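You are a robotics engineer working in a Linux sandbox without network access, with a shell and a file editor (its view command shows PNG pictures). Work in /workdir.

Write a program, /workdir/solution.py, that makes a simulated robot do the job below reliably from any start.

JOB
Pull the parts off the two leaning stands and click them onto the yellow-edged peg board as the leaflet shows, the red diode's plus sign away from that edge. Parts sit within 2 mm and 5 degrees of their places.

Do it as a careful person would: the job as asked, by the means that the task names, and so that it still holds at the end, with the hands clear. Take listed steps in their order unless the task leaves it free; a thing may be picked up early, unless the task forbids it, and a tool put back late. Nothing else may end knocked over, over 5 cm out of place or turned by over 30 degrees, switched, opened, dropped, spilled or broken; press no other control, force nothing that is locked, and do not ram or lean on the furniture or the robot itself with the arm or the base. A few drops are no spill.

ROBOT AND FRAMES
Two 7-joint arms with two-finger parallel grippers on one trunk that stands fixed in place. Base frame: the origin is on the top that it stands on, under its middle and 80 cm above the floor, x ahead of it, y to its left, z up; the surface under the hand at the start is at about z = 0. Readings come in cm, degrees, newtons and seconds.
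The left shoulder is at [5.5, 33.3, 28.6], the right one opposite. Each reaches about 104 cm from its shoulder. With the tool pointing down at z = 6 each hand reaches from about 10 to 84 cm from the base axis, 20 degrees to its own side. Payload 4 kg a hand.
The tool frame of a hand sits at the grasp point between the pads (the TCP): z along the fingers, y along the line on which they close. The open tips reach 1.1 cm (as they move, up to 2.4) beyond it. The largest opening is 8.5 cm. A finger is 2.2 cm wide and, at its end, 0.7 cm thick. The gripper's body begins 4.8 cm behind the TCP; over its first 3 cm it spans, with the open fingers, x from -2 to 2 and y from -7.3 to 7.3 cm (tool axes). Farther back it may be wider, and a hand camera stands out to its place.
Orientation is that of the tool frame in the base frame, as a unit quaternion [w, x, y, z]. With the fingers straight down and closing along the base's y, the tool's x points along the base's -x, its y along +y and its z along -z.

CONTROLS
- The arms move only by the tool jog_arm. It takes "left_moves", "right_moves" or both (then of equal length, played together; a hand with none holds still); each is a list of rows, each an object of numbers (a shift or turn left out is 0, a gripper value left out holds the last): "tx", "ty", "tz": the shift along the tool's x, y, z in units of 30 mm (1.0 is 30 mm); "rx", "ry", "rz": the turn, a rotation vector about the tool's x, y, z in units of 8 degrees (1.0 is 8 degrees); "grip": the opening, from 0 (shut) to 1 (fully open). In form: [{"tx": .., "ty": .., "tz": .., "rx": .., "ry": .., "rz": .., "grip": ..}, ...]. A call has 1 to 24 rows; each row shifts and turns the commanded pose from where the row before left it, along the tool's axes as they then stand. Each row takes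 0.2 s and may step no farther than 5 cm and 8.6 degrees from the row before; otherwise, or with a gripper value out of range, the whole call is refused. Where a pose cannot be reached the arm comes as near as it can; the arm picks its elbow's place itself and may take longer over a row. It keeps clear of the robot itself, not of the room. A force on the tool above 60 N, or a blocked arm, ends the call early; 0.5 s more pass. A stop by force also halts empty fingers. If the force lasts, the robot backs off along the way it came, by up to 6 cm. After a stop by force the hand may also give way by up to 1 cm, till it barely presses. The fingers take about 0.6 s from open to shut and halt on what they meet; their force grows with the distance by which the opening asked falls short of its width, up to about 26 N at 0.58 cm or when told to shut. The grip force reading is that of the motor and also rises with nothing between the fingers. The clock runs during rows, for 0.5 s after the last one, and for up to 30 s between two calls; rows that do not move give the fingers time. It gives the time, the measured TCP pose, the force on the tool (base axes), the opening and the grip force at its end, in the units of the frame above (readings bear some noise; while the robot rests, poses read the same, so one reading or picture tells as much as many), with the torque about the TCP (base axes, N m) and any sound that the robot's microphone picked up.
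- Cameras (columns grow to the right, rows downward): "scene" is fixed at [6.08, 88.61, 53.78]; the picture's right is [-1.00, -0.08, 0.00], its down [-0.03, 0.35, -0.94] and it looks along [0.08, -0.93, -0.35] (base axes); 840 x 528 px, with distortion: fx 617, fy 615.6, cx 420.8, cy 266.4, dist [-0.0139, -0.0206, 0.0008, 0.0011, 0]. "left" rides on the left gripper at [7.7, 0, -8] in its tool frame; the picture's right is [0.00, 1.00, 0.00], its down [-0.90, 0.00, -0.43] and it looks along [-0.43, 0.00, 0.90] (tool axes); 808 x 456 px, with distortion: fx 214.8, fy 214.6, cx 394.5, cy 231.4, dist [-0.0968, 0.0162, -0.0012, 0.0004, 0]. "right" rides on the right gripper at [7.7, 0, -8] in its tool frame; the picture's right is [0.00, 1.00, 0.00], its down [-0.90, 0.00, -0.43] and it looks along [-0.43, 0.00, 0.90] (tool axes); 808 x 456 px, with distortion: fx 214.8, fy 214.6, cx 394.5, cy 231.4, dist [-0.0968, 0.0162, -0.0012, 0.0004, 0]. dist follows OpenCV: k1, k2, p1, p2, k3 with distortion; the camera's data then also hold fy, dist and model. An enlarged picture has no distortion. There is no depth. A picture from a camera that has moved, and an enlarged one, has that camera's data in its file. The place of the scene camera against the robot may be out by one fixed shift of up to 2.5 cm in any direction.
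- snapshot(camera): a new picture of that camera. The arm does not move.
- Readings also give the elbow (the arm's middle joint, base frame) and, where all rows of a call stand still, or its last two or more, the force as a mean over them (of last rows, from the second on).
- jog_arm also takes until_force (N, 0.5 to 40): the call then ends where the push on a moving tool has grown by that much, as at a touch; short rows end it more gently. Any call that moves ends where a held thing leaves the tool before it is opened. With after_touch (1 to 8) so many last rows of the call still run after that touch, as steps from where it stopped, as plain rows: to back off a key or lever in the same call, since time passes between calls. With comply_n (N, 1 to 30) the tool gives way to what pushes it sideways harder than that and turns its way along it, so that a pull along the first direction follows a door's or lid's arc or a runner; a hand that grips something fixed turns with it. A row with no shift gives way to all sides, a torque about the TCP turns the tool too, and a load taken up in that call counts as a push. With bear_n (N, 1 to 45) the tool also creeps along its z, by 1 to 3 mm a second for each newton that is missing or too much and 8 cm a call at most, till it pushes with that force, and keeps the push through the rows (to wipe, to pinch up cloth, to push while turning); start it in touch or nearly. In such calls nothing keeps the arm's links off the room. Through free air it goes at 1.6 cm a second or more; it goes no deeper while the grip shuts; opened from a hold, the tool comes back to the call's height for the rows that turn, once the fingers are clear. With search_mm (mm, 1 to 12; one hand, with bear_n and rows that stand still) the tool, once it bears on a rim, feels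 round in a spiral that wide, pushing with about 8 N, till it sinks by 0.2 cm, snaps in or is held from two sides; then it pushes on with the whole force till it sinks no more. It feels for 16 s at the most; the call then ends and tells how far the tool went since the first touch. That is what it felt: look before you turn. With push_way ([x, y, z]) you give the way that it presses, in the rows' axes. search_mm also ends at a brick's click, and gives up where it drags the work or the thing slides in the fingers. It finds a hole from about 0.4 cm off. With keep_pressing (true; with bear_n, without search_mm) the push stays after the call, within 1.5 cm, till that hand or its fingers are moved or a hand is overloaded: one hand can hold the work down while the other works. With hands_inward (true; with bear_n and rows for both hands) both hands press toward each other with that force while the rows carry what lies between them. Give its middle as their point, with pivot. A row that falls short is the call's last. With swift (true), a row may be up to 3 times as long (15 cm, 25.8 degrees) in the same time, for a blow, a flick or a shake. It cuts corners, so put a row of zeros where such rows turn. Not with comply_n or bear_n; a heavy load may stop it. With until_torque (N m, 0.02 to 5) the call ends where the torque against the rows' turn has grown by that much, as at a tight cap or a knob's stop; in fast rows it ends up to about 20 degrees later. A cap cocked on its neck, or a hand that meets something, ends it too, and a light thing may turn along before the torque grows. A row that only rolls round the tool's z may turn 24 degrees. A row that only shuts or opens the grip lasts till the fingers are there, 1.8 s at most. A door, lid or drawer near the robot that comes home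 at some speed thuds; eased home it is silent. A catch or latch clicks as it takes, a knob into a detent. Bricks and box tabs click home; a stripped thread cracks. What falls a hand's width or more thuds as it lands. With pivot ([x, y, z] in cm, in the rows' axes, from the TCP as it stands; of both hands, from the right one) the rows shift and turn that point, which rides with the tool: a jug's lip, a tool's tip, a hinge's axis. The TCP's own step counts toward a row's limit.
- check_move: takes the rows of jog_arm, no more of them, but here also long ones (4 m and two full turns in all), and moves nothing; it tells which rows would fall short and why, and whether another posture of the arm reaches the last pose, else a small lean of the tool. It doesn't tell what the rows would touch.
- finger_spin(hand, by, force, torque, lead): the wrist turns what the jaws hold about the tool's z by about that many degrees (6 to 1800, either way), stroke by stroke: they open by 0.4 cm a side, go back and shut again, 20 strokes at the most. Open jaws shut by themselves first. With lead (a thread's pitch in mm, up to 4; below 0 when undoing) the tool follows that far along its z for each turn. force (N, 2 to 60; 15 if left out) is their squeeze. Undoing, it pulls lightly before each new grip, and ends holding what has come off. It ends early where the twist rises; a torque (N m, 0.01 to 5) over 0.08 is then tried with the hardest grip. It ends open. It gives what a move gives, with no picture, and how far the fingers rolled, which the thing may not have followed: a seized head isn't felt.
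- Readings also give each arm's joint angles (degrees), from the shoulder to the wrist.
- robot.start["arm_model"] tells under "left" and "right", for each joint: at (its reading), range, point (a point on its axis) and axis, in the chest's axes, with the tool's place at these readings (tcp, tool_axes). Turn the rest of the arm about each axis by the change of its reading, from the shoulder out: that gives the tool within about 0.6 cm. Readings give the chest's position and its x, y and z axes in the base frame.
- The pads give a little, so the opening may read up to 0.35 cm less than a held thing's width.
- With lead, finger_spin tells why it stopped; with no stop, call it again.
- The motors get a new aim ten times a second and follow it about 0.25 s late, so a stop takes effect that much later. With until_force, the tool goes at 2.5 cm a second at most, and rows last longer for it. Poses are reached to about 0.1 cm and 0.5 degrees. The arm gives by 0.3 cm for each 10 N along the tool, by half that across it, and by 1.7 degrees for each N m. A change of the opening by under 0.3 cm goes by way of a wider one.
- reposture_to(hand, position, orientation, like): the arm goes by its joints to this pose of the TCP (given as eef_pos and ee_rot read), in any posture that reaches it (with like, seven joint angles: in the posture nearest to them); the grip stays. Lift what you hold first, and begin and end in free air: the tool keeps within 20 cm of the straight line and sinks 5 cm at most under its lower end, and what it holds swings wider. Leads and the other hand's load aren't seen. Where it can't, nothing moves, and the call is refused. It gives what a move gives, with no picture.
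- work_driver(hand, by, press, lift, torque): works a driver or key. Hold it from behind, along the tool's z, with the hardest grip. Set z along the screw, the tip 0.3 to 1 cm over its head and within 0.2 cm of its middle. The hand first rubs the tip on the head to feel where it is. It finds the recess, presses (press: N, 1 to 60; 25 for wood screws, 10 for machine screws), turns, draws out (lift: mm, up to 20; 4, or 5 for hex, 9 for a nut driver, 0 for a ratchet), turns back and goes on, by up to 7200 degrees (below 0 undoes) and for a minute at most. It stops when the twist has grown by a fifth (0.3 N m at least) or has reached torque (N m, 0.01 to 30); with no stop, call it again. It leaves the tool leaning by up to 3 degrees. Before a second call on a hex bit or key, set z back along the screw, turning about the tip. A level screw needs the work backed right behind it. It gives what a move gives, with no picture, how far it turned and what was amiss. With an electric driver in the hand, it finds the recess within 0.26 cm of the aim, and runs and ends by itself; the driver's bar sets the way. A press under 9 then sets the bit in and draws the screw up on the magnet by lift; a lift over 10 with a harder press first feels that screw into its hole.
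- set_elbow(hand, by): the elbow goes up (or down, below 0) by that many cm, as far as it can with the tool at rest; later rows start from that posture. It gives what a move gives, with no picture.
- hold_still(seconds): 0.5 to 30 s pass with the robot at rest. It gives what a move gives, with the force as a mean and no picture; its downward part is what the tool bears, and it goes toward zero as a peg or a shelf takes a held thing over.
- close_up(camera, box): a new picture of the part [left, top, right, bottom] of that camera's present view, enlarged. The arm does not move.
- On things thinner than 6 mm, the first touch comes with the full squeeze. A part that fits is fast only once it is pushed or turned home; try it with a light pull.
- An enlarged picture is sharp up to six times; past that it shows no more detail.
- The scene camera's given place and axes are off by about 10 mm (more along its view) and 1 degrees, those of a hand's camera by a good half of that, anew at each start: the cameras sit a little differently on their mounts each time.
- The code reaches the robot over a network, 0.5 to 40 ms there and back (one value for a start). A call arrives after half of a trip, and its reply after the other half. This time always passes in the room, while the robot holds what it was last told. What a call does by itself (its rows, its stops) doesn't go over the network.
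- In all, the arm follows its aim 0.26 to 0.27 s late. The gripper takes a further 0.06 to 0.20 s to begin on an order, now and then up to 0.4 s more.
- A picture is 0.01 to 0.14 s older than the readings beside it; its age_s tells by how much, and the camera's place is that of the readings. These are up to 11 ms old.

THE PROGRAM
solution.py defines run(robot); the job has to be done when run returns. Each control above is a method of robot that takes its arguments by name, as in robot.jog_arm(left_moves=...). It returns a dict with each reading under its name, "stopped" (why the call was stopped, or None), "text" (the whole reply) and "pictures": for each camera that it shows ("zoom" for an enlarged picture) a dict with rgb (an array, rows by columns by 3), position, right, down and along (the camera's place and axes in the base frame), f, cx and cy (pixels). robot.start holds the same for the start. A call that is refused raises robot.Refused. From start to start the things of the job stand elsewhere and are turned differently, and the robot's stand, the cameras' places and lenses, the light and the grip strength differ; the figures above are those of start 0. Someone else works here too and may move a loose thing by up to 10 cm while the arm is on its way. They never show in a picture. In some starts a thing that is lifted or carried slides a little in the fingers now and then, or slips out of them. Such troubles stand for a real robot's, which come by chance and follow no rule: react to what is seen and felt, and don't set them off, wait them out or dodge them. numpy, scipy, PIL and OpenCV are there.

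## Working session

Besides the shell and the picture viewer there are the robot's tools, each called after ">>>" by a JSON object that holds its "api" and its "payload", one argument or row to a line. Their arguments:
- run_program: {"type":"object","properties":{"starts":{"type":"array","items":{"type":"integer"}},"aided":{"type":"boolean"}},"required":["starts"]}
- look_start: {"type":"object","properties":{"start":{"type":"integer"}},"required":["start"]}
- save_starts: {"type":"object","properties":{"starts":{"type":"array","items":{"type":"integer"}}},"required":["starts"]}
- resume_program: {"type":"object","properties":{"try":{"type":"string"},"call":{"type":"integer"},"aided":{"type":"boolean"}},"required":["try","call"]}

Start 0 reads:
t: 0.0
left_eef_pos: [42.24, 34.24, 33.54]
left_ee_rot: [0.001, 0.0, 1.0, 0.0]
left_force: [0.8, 0.6, -0.1]
left_wrist_torque: [0.0, 0.0, -0.04]
left_opening: 8.54
left_grasp_force: 0.1
left_joint angles: [-58.2, 33.7, -93.4, 91.8, 33.6, 90.3, 144.4]
left_elbow: [16.91, 53.51, 64.16]
right_eef_pos: [37.43, -3.71, 30.4]
right_ee_rot: [0.0, 0.0, 1.0, 0.0]
right_force: [0.6, 0.1, -0.2]
right_wrist_torque: [0.0, -0.02, 0.01]
right_opening: 8.56
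right_grasp_force: 0.0
right_joint angles: [37.9, 17.5, -6.8, 86.3, 2.1, 76.3, 135.2]
right_elbow: [16.46, -25.43, 68.77]
chest position: [0.01, -0.01, 28.59]
chest axes: [[1.0, -0.0002, 0.0], [0.0002, 1.0, 0.0], [0.0, 0.0, 1.0]]
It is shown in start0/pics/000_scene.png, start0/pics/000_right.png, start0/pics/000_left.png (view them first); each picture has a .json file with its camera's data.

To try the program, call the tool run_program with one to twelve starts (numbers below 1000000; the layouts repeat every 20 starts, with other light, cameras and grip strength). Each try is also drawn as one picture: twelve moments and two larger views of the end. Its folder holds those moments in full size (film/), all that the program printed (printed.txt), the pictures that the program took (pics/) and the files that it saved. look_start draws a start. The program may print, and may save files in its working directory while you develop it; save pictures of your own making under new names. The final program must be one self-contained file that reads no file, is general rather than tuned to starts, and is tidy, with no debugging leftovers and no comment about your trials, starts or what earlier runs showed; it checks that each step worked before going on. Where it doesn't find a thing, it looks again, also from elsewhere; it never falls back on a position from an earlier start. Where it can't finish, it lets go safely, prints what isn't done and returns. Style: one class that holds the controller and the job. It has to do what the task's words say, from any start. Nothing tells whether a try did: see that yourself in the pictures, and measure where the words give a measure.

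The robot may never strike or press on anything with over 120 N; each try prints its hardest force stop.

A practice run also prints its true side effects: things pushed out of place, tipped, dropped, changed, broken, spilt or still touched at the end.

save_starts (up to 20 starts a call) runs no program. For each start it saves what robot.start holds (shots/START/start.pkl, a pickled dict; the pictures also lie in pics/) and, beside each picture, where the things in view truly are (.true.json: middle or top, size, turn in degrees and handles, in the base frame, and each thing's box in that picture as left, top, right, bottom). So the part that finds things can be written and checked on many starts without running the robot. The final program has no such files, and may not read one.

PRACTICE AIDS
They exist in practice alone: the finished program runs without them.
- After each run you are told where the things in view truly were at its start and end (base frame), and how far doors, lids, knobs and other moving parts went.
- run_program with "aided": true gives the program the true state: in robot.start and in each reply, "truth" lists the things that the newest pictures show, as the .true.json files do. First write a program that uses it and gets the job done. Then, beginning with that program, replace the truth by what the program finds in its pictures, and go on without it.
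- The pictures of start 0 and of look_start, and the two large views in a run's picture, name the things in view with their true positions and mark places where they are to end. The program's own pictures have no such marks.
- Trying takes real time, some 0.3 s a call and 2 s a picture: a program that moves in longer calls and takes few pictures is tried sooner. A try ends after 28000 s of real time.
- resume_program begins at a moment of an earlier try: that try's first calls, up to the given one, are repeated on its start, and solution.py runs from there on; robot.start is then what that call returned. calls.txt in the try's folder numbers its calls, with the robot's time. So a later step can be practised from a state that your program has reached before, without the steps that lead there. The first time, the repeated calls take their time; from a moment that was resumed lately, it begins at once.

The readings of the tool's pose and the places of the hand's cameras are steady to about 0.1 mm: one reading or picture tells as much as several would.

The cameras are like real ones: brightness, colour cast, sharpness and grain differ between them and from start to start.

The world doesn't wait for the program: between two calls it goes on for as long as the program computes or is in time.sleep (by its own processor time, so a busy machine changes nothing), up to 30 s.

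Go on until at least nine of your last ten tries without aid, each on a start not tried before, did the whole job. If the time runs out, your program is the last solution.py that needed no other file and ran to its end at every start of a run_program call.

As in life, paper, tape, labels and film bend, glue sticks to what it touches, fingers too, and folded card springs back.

```bash
cd /workdir; ls -laR . | head -50; cat start0/pics/*.json; nproc; free -g; python3 -c "import cv2, scipy, numpy; print(cv2.__version__, scipy.__version__, numpy.__version__)"
```

```text
.:
total 16
drwxr-xr-x  4 agent agent 4096 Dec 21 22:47 .
drwxr-xr-x 22 root  root  4096 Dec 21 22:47 ..
drwxr-xr-x  2 agent agent 4096 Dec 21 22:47 pics
drwxr-xr-x  3 agent agent 4096 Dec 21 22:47 start0

./pics:
total 8
drwxr-xr-x 2 agent agent 4096 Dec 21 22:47 .
drwxr-xr-x 4 agent agent 4096 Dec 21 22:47 ..

./start0:
total 12
drwxr-xr-x 3 agent agent 4096 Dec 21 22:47 .
drwxr-xr-x 4 agent agent 4096 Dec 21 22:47 ..
drwxr-xr-x 2 agent agent 4096 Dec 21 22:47 pics

./start0/pics:
total 1624
drwxr-xr-x 2 agent agent   4096 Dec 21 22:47 .
drwxr-xr-x 3 agent agent   4096 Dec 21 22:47 ..
-rw-r--r-- 1 agent agent    270 Jan  1  1970 000_left.json
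-rw-r--r-- 1 agent agent 494320 Jan  1  1970 000_left.png
-rw-r--r-- 1 agent agent    270 Jan  1  1970 000_right.json
-rw-r--r-- 1 agent agent 507405 Jan  1  1970 000_right.png
-rw-r--r-- 1 agent agent    274 Jan  1  1970 000_scene.json
-rw-r--r-- 1 agent agent 635214 Jan  1  1970 000_scene.png
{"position": [34.6, 34.26, 41.53], "right": [-0.0021, 1.0, 0.0002], "down": [0.9026, 0.0017, 0.4305], "along": [0.4305, 0.0011, -0.9026], "f": 214.8, "cx": 394.5, "cy": 231.4, "fy": 214.6, "dist": [-0.0968, 0.0162, -0.0012, 0.0004, 0], "model": "radial", "age_s": 0.033}{"position": [29.76, -3.76, 38.34], "right": [-0.0017, 1.0, 0.0003], "down": [0.9033, 0.0014, 0.4291], "along": [0.4291, 0.001, -0.9033], "f": 214.8, "cx": 394.5, "cy": 231.4, "fy": 214.6, "dist": [-0.0968, 0.0162, -0.0012, 0.0004, 0], "model": "radial", "age_s": 0.035}{"position": [6.08, 88.61, 53.78], "right": [-0.9966, -0.0824, 0.0], "down": [-0.0288, 0.3485, -0.9369], "along": [0.0772, -0.9337, -0.3497], "f": 617.0, "cx": 420.8, "cy": 266.4, "fy": 615.6, "dist": [-0.0139, -0.0206, 0.0008, 0.0011, 0], "model": "radial", "age_s": 0.067}2
               total        used        free      shared  buff/cache   available
Mem:               3           0           3           0           0           3
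Swap:              0           0           0
4.12.0 1.16.1 2.3.5
```

View /workdir/start0/pics/000_scene.png

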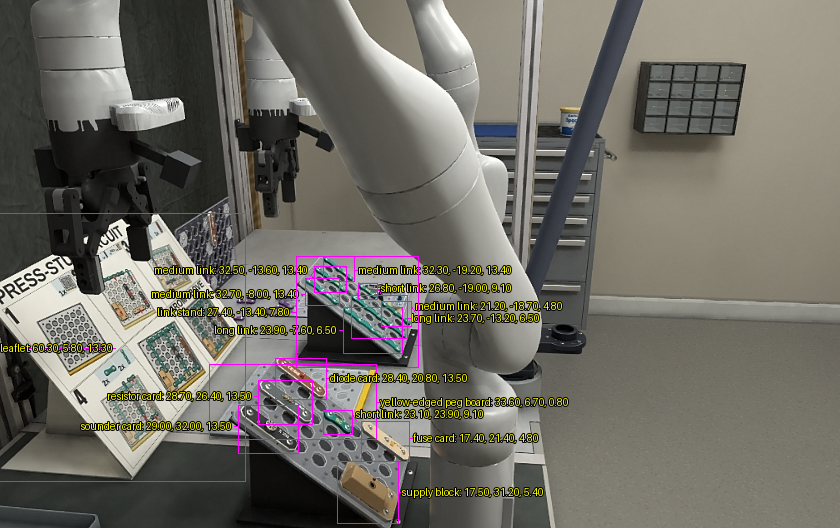

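View /workdir/start0/pics/000_right.png

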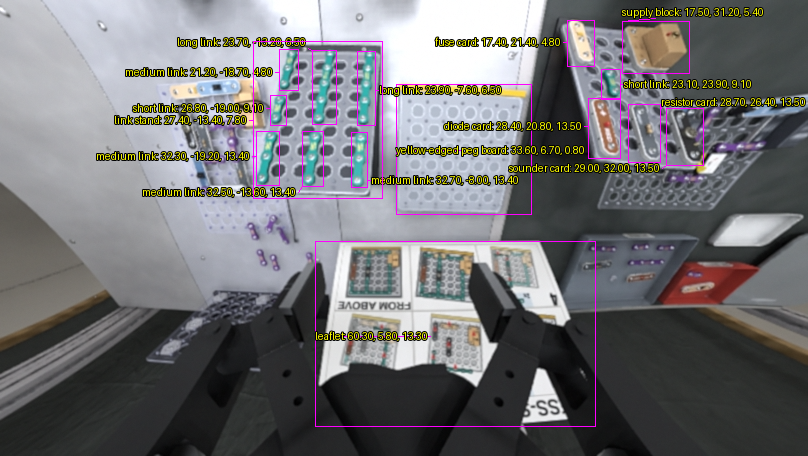

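View /workdir/start0/pics/000_left.png

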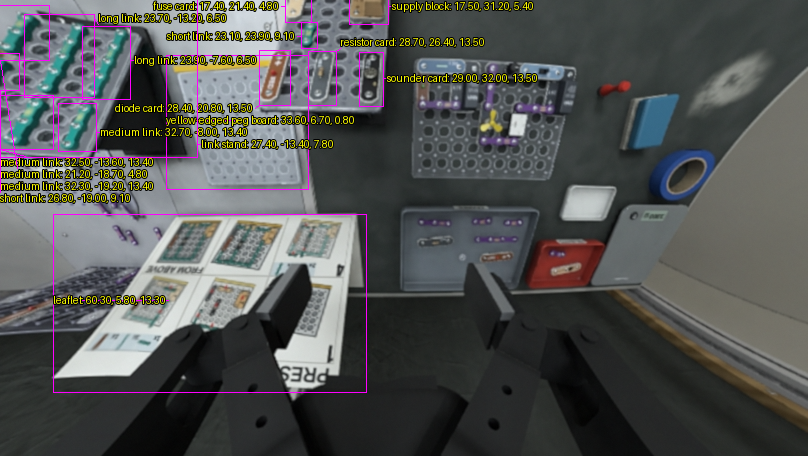

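>>> {"api": "save_starts", "payload": {
  "starts": [0,1,2,3,4,5,6,7,8,9,10,11,12,13,14,15,16,17,18,19]
}}

```text
shots/0: start.pkl, pics/000_scene.true.json, pics/000_right.true.json, pics/000_left.true.json
shots/1: start.pkl, pics/000_scene.true.json, pics/000_right.true.json, pics/000_left.true.json
shots/2: start.pkl, pics/000_scene.true.json, pics/000_right.true.json, pics/000_left.true.json
shots/3: start.pkl, pics/000_scene.true.json, pics/000_right.true.json, pics/000_left.true.json
shots/4: start.pkl, pics/000_scene.true.json, pics/000_right.true.json, pics/000_left.true.json
shots/5: start.pkl, pics/000_scene.true.json, pics/000_right.true.json, pics/000_left.true.json
shots/6: start.pkl, pics/000_scene.true.json, pics/000_right.true.json, pics/000_left.true.json
shots/7: start.pkl, pics/000_scene.true.json, pics/000_right.true.json, pics/000_left.true.json
shots/8: start.pkl, pics/000_scene.true.json, pics/000_right.true.json, pics/000_left.true.json
shots/9: start.pkl, pics/000_scene.true.json, pics/000_right.true.json, pics/000_left.true.json
shots/10: start.pkl, pics/000_scene.true.json, pics/000_right.true.json, pics/000_left.true.json
shots/11: start.pkl, pics/000_scene.true.json, pics/000_right.true.json, pics/000_left.true.json
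shots/12: start.pkl, pics/000_scene.true.json, pics/000_right.true.json, pics/000_left.true.json
shots/13: start.pkl, pics/000_scene.true.json, pics/000_right.true.json, pics/000_left.true.json
shots/14: start.pkl, pics/000_scene.true.json, pics/000_right.true.json, pics/000_left.true.json
shots/15: start.pkl, pics/000_scene.true.json, pics/000_right.true.json, pics/000_left.true.json
shots/16: start.pkl, pics/000_scene.true.json, pics/000_right.true.json, pics/000_left.true.json
shots/17: start.pkl, pics/000_scene.true.json, pics/000_right.true.json, pics/000_left.true.json
shots/18: start.pkl, pics/000_scene.true.json, pics/000_right.true.json, pics/000_left.true.json
shots/19: start.pkl, pics/000_scene.true.json, pics/000_right.true.json, pics/000_left.true.json
```

```bash
cd /workdir; ls -la shots/0 shots/0/pics; cat shots/0/pics/000_right.true.json; python3 -c "
import pickle
s=pickle.load(open('shots/0/start.pkl','rb'))
for k,v in s.items():
    if k=='pictures':
        for c,p in v.items(): print(c,{a:(b if a!='rgb' else b.shape) for a,b in p.items()})
    else: print(k,v)
"
```

```text
shots/0:
total 3476
drwxr-xr-x  3 agent agent    4096 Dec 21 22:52 .
drwxr-xr-x 22 agent agent    4096 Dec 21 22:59 ..
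drwxr-xr-x  2 agent agent    4096 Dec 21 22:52 pics
-rw-r--r--  1 agent agent 3546196 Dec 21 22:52 start.pkl

shots/0/pics:
total 1596
drwxr-xr-x 2 agent agent   4096 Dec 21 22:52 .
drwxr-xr-x 3 agent agent   4096 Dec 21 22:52 ..
-rw-r--r-- 1 agent agent    270 Jan  1  1970 000_left.json
-rw-r--r-- 1 agent agent 480067 Jan  1  1970 000_left.png
-rw-r--r-- 1 agent agent   2583 Jan  1  1970 000_left.true.json
-rw-r--r-- 1 agent agent    270 Jan  1  1970 000_right.json
-rw-r--r-- 1 agent agent 490920 Jan  1  1970 000_right.png
-rw-r--r-- 1 agent agent   2598 Jan  1  1970 000_right.true.json
-rw-r--r-- 1 agent agent    274 Jan  1  1970 000_scene.json
-rw-r--r-- 1 agent agent 625832 Jan  1  1970 000_scene.png
-rw-r--r-- 1 agent agent   2612 Jan  1  1970 000_scene.true.json
{"time_s": 0.0, "things": [{"name": "yellow-edged peg board", "centre": [33.6, 6.7, 0.8], "size": [20.4, 21.1, 1.5], "yaw": -91.0, "tilt": 0, "foot_top_z": [0.0, 1.5], "box": [396, 84, 531, 214]}, {"name": "supply block", "centre": [17.5, 31.2, 5.4], "size": [4.7, 7.7, 2.6], "yaw": -93.0, "tilt": 38, "foot_top_z": [2.1, 8.8], "box": [622, 21, 689, 73]}, {"name": "fuse card", "centre": [17.4, 21.4, 4.8], "size": [7.7, 2.1, 1.0], "yaw": -3.0, "tilt": 38, "foot_top_z": [2.1, 7.6], "box": [567, 20, 594, 66]}, {"name": "sounder card", "centre": [29.0, 32.0, 13.5], "size": [7.7, 2.1, 1.1], "yaw": -3.0, "tilt": 38, "foot_top_z": [10.7, 16.3], "box": [666, 108, 703, 165]}, {"name": "resistor card", "centre": [28.7, 26.4, 13.5], "size": [7.7, 2.1, 1.2], "yaw": -3.0, "tilt": 38, "foot_top_z": [10.7, 16.3], "box": [628, 104, 660, 162]}, {"name": "long link", "centre": [23.9, -7.6, 6.5], "size": [12.6, 1.4, 1.0], "yaw": -2.0, "tilt": 38, "foot_top_z": [2.3, 10.8], "box": [357, 51, 375, 125]}, {"name": "medium link", "centre":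 [32.7, -8.0, 13.4], "size": [7.0, 1.4, 1.0], "yaw": -2.0, "tilt": 38, "foot_top_z": [10.9, 16.0], "box": [351, 132, 367, 187]}, {"name": "diode card", "centre": [28.4, 20.8, 13.5], "size": [7.7, 2.1, 1.1], "yaw": -3.0, "tilt": 38, "foot_top_z": [10.7, 16.3], "box": [588, 98, 620, 158]}, {"name": "long link", "centre": [23.7, -13.2, 6.5], "size": [12.6, 1.4, 1.0], "yaw": -2.0, "tilt": 38, "foot_top_z": [2.3, 10.8], "box": [312, 50, 336, 124]}, {"name": "medium link", "centre": [32.5, -13.6, 13.4], "size": [7.0, 1.4, 1.0], "yaw": -2.0, "tilt": 38, "foot_top_z": [10.9, 16.0], "box": [302, 131, 323, 186]}, {"name": "medium link", "centre": [21.2, -18.7, 4.8], "size": [7.0, 1.4, 1.0], "yaw": -2.0, "tilt": 38, "foot_top_z": [2.3, 7.4], "box": [279, 49, 298, 90]}, {"name": "medium link", "centre": [32.3, -19.2, 13.4], "size": [7.0, 1.4, 1.0], "yaw": -2.0, "tilt": 38, "foot_top_z": [10.9, 16.0], "box": [256, 131, 279, 185]}, {"name": "short link", "centre": [23.1, 23.9, 9.1], "size": [4.2, 1.4, 1.0], "yaw": -3.0, "tilt": 38, "foot_top_z": [7.4, 10.8], "box": [601, 69, 620, 99]}, {"name": "short link", "centre": [26.8, -19.0, 9.1], "size": [4.2, 1.4, 1.0], "yaw": -2.0, "tilt": 38, "foot_top_z": [7.4, 10.8], "box": [270, 95, 286, 125]}, {"name": "link stand", "centre": [27.4, -13.4, 7.8], "size": [14.0, 20.0, 15.6], "yaw": -92.0, "tilt": 0, "foot_top_z": [0.0, 15.6], "box": [253, 41, 382, 198]}, {"name": "leaflet", "centre": [60.3, 5.8, 13.3], "size": [42.0, 19.3, 26.5], "yaw": -90.0, "tilt": 0, "foot_top_z": [0.0, 26.5], "box": [315, 241, 595, 426]}]}stopped None
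text t: 0.0
left_eef_pos: [42.24, 34.24, 33.54]
left_ee_rot: [0.001, 0.0, 1.0, 0.0]
left_force: [0.8, 0.6, -0.1]
left_wrist_torque: [0.0, 0.0, -0.04]
left_opening: 8.54
left_grasp_force: 0.1
left_joint angles: [-58.2, 33.7, -93.4, 91.8, 33.6, 90.3, 144.4]
left_elbow: [16.91, 53.51, 64.16]
right_eef_pos: [37.43, -3.71, 30.4]
right_ee_rot: [0.0, 0.0, 1.0, 0.0]
right_force: [0.6, 0.1, -0.2]
right_wrist_torque: [0.0, -0.02, 0.01]
right_opening: 8.56
right_grasp_force: 0.0
right_joint angles: [37.9, 17.5, -6.8, 86.3, 2.1, 76.3, 135.2]
right_elbow: [16.46, -25.43, 68.77]
chest position: [0.01, -0.01, 28.59]
chest axes: [[1.0, -0.0002, 0.0], [0.0002, 1.0, 0.0], [0.0, 0.0, 1.0]]
t 0.0
left_eef_pos [42.24, 34.24, 33.54]
left_ee_rot [0.001, 0.0, 1.0, 0.0]
left_force [0.8, 0.6, -0.1]
left_wrist_torque [0.0, 0.0, -0.04]
left_opening 8.54
left_grasp_force 0.1
left_joint angles [-58.2, 33.7, -93.4, 91.8, 33.6, 90.3, 144.4]
left_elbow [16.91, 53.51, 64.16]
right_eef_pos [37.43, -3.71, 30.4]
right_ee_rot [0.0, 0.0, 1.0, 0.0]
right_force [0.6, 0.1, -0.2]
right_wrist_torque [0.0, -0.02, 0.01]
right_opening 8.56
right_grasp_force 0.0
right_joint angles [37.9, 17.5, -6.8, 86.3, 2.1, 76.3, 135.2]
right_elbow [16.46, -25.43, 68.77]
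chest position [0.01, -0.01, 28.59]
chest axes [[1.0, -0.0002, 0.0], [0.0002, 1.0, 0.0], [0.0, 0.0, 1.0]]
scene {'position': array([ 6.08, 88.61, 53.78]), 'right': array([-0.9966, -0.0824,  0.    ]), 'down': array([-0.0288,  0.3485, -0.9369]), 'along': array([ 0.0772, -0.9337, -0.3497]), 'f': 617.0, 'cx': 420.8, 'cy': 266.4, 'fy': 615.6, 'dist': array([-0.0139, -0.0206,  0.0008,  0.0011,  0.    ]), 'model': 'radial', 'age_s': 0.067, 'rgb': (528, 840, 3)}
right {'position': array([29.76, -3.76, 38.34]), 'right': array([-1.7e-03,  1.0e+00,  3.0e-04]), 'down': array([0.9033, 0.0014, 0.4291]), 'along': array([ 0.4291,  0.001 , -0.9033]), 'f': 214.8, 'cx': 394.5, 'cy': 231.4, 'fy': 214.6, 'dist': array([-0.0968,  0.0162, -0.0012,  0.0004,  0.    ]), 'model': 'radial', 'age_s': 0.035, 'rgb': (456, 808, 3)}
left {'position': array([34.6 , 34.26, 41.53]), 'right': array([-2.1e-03,  1.0e+00,  2.0e-04]), 'down': array([0.9026, 0.0017, 0.4305]), 'along': array([ 0.4305,  0.0011, -0.9026]), 'f': 214.8, 'cx': 394.5, 'cy': 231.4, 'fy': 214.6, 'dist': array([-0.0968,  0.0162, -0.0012,  0.0004,  0.    ]), 'model': 'radial', 'age_s': 0.033, 'rgb': (456, 808, 3)}
arm_model {'left': {'at': [-58.23, 33.65, -93.4, 91.82, 33.62, 90.3, 144.35], 'range': [[-175.0, 175.0], [-126.0, 126.0], [-175.0, 175.0], [2.0, 145.0], [-175.0, 175.0], [-117.0, 117.0], [-175.0, 175.0]], 'point': [[6.0, 33.0, -12.83], [5.54, 33.28, 0.0], [11.14, 43.53, 17.52], [16.97, 53.01, 35.38], [33.6, 40.44, 35.87], [42.2, 34.26, 35.93], [42.21, 34.25, 19.19]], 'axis': [[0.0, 0.0, -1.0], [-0.8502, 0.5265, 0.0], [0.2918, 0.4711, 0.8324], [0.488, 0.6752, -0.5532], [0.813, -0.5823, 0.0064], [0.5823, 0.813, 0.0006], [0.0014, -0.0002, -1.0]], 'slides': [False, False, False, False, False, False, False], 'tcp': [42.23, 34.24, 4.98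], 'tool_axes': [[-1.0, -0.0006, -0.0014], [-0.0006, 1.0, -0.0002], [0.0014, -0.0002, -1.0]]}, 'right': {'at': [37.88, 17.47, -6.77, 86.34, 2.09, 76.31, 135.16], 'range': [[-175.0, 175.0], [-126.0, 126.0], [-175.0, 175.0], [2.0, 145.0], [-175.0, 175.0], [-117.0, 117.0], [-175.0, 175.0]], 'point': [[6.0, -33.0, -12.83], [6.33, -33.42, 0.0], [11.71, -30.05, 20.07], [16.25, -25.71, 40.16], [30.16, -10.98, 35.25], [37.45, -3.71, 32.74], [37.44, -3.7, 16.0]], 'axis': [[0.0, 0.0, 1.0], [-0.6141, 0.7893, 0.0], [-0.237, -0.1844, -0.9539], [-0.6985, 0.7147, 0.0354], [-0.689, -0.6851, 0.2367], [-0.7051, 0.7091, 0.0], [0.0, -0.0001, 1.0]], 'slides': [False, False, False, False, False, False, False], 'tcp': [37.44, -3.7, 1.79], 'tool_axes': [[-1.0, 0.0001, 0.0], [0.0001, 1.0, 0.0001], [0.0, 0.0001, -1.0]]}}
```

```bash
cd /workdir; cat > truth.py <<'E'
import json,pickle,sys
def load(s):
    out={}
    for c in ['scene','right','left']:
        for t in json.load(open(f'shots/{s}/pics/000_{c}.true.json'))['things']:
            out[(t['name'],tuple(t['centre']))]=t
    return list(out.values())
if __name__=='__main__':
  for s in range(20):
    st=pickle.load(open(f'shots/{s}/start.pkl','rb'))
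    print('---',s,'L',st['left_eef_pos'],st['left_ee_rot'],'R',st['right_eef_pos'],st['right_ee_rot'],'chest',st['chest position'],'scene',st['pictures']['scene']['position'], 'f',st['pictures']['right']['f'],st['pictures']['left']['f'])
    for t in sorted(load(s),key=lambda t:(t['name'],t['centre'][1])):
        print('   ',t['name'],t['centre'],t['size'],t['yaw'],t['tilt'], {k:v for k,v in t.items() if k not in('name','centre','size','yaw','tilt','box','foot_top_z')} or '')
E
python3 truth.py
```

```text
--- 0 L [42.24, 34.24, 33.54] [0.001, 0.0, 1.0, 0.0] R [37.43, -3.71, 30.4] [0.0, 0.0, 1.0, 0.0] chest [0.01, -0.01, 28.59] scene [ 6.08 88.61 53.78] f 214.8 214.8
    diode card [28.4, 20.8, 13.5] [7.7, 2.1, 1.1] -3.0 38 
    fuse card [17.4, 21.4, 4.8] [7.7, 2.1, 1.0] -3.0 38 
    leaflet [60.3, 5.8, 13.3] [42.0, 19.3, 26.5] -90.0 0 
    link stand [27.4, -13.4, 7.8] [14.0, 20.0, 15.6] -92.0 0 
    long link [23.7, -13.2, 6.5] [12.6, 1.4, 1.0] -2.0 38 
    long link [23.9, -7.6, 6.5] [12.6, 1.4, 1.0] -2.0 38 
    medium link [32.3, -19.2, 13.4] [7.0, 1.4, 1.0] -2.0 38 
    medium link [21.2, -18.7, 4.8] [7.0, 1.4, 1.0] -2.0 38 
    medium link [32.5, -13.6, 13.4] [7.0, 1.4, 1.0] -2.0 38 
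    medium link [32.7, -8.0, 13.4] [7.0, 1.4, 1.0] -2.0 38 
    resistor card [28.7, 26.4, 13.5] [7.7, 2.1, 1.2] -3.0 38 
    short link [26.8, -19.0, 9.1] [4.2, 1.4, 1.0] -2.0 38 
    short link [23.1, 23.9, 9.1] [4.2, 1.4, 1.0] -3.0 38 
    sounder card [29.0, 32.0, 13.5] [7.7, 2.1, 1.1] -3.0 38 
    supply block [17.5, 31.2, 5.4] [4.7, 7.7, 2.6] -93.0 38 
    yellow-edged peg board [33.6, 6.7, 0.8] [20.4, 21.1, 1.5] -91.0 0 
--- 1 L [31.09, 33.9, 40.16] [0.0, 0.0, 1.0, 0.0] R [37.28, 5.2, 31.01] [0.0, 0.0, 1.0, 0.001] chest [0.01, 0.0, 28.56] scene [-121.92   91.76  144.16] f 214.8 214.8
    clear spacer [39.1, 0.5, 1.6] [1.4, 1.4, 1.0] -90.0 0 
    diode card [29.9, 51.4, 13.5] [7.7, 2.1, 1.1] 1.0 38 
    fuse card [18.8, 51.3, 4.8] [7.7, 2.1, 1.0] 1.0 38 
    long link [18.9, 14.0, 6.5] [12.6, 1.4, 1.0] 7.0 38 
    long link [18.2, 19.6, 6.5] [12.6, 1.4, 1.0] 7.0 38 
    medium link [17.4, 8.2, 4.8] [7.0, 1.4, 1.0] 7.0 38 
    medium link [28.4, 9.6, 13.4] [7.0, 1.4, 1.0] 7.0 38 
    medium link [27.7, 15.1, 13.4] [7.0, 1.4, 1.0] 7.0 38 
    medium link [27.0, 20.7, 13.4] [7.0, 1.4, 1.0] 7.0 38 Traceback (most recent call last):
  File "/workdir/truth.py", line 13, in <module>
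    print('   ',t['name'],t['centre'],t['size'],t['yaw'],t['tilt'], {k:v for k,v in t.items() if k not in('name','centre','size','yaw','tilt','box','foot_top_z')} or '')
                                      ~^^^^^^^^
KeyError: 'size'
```

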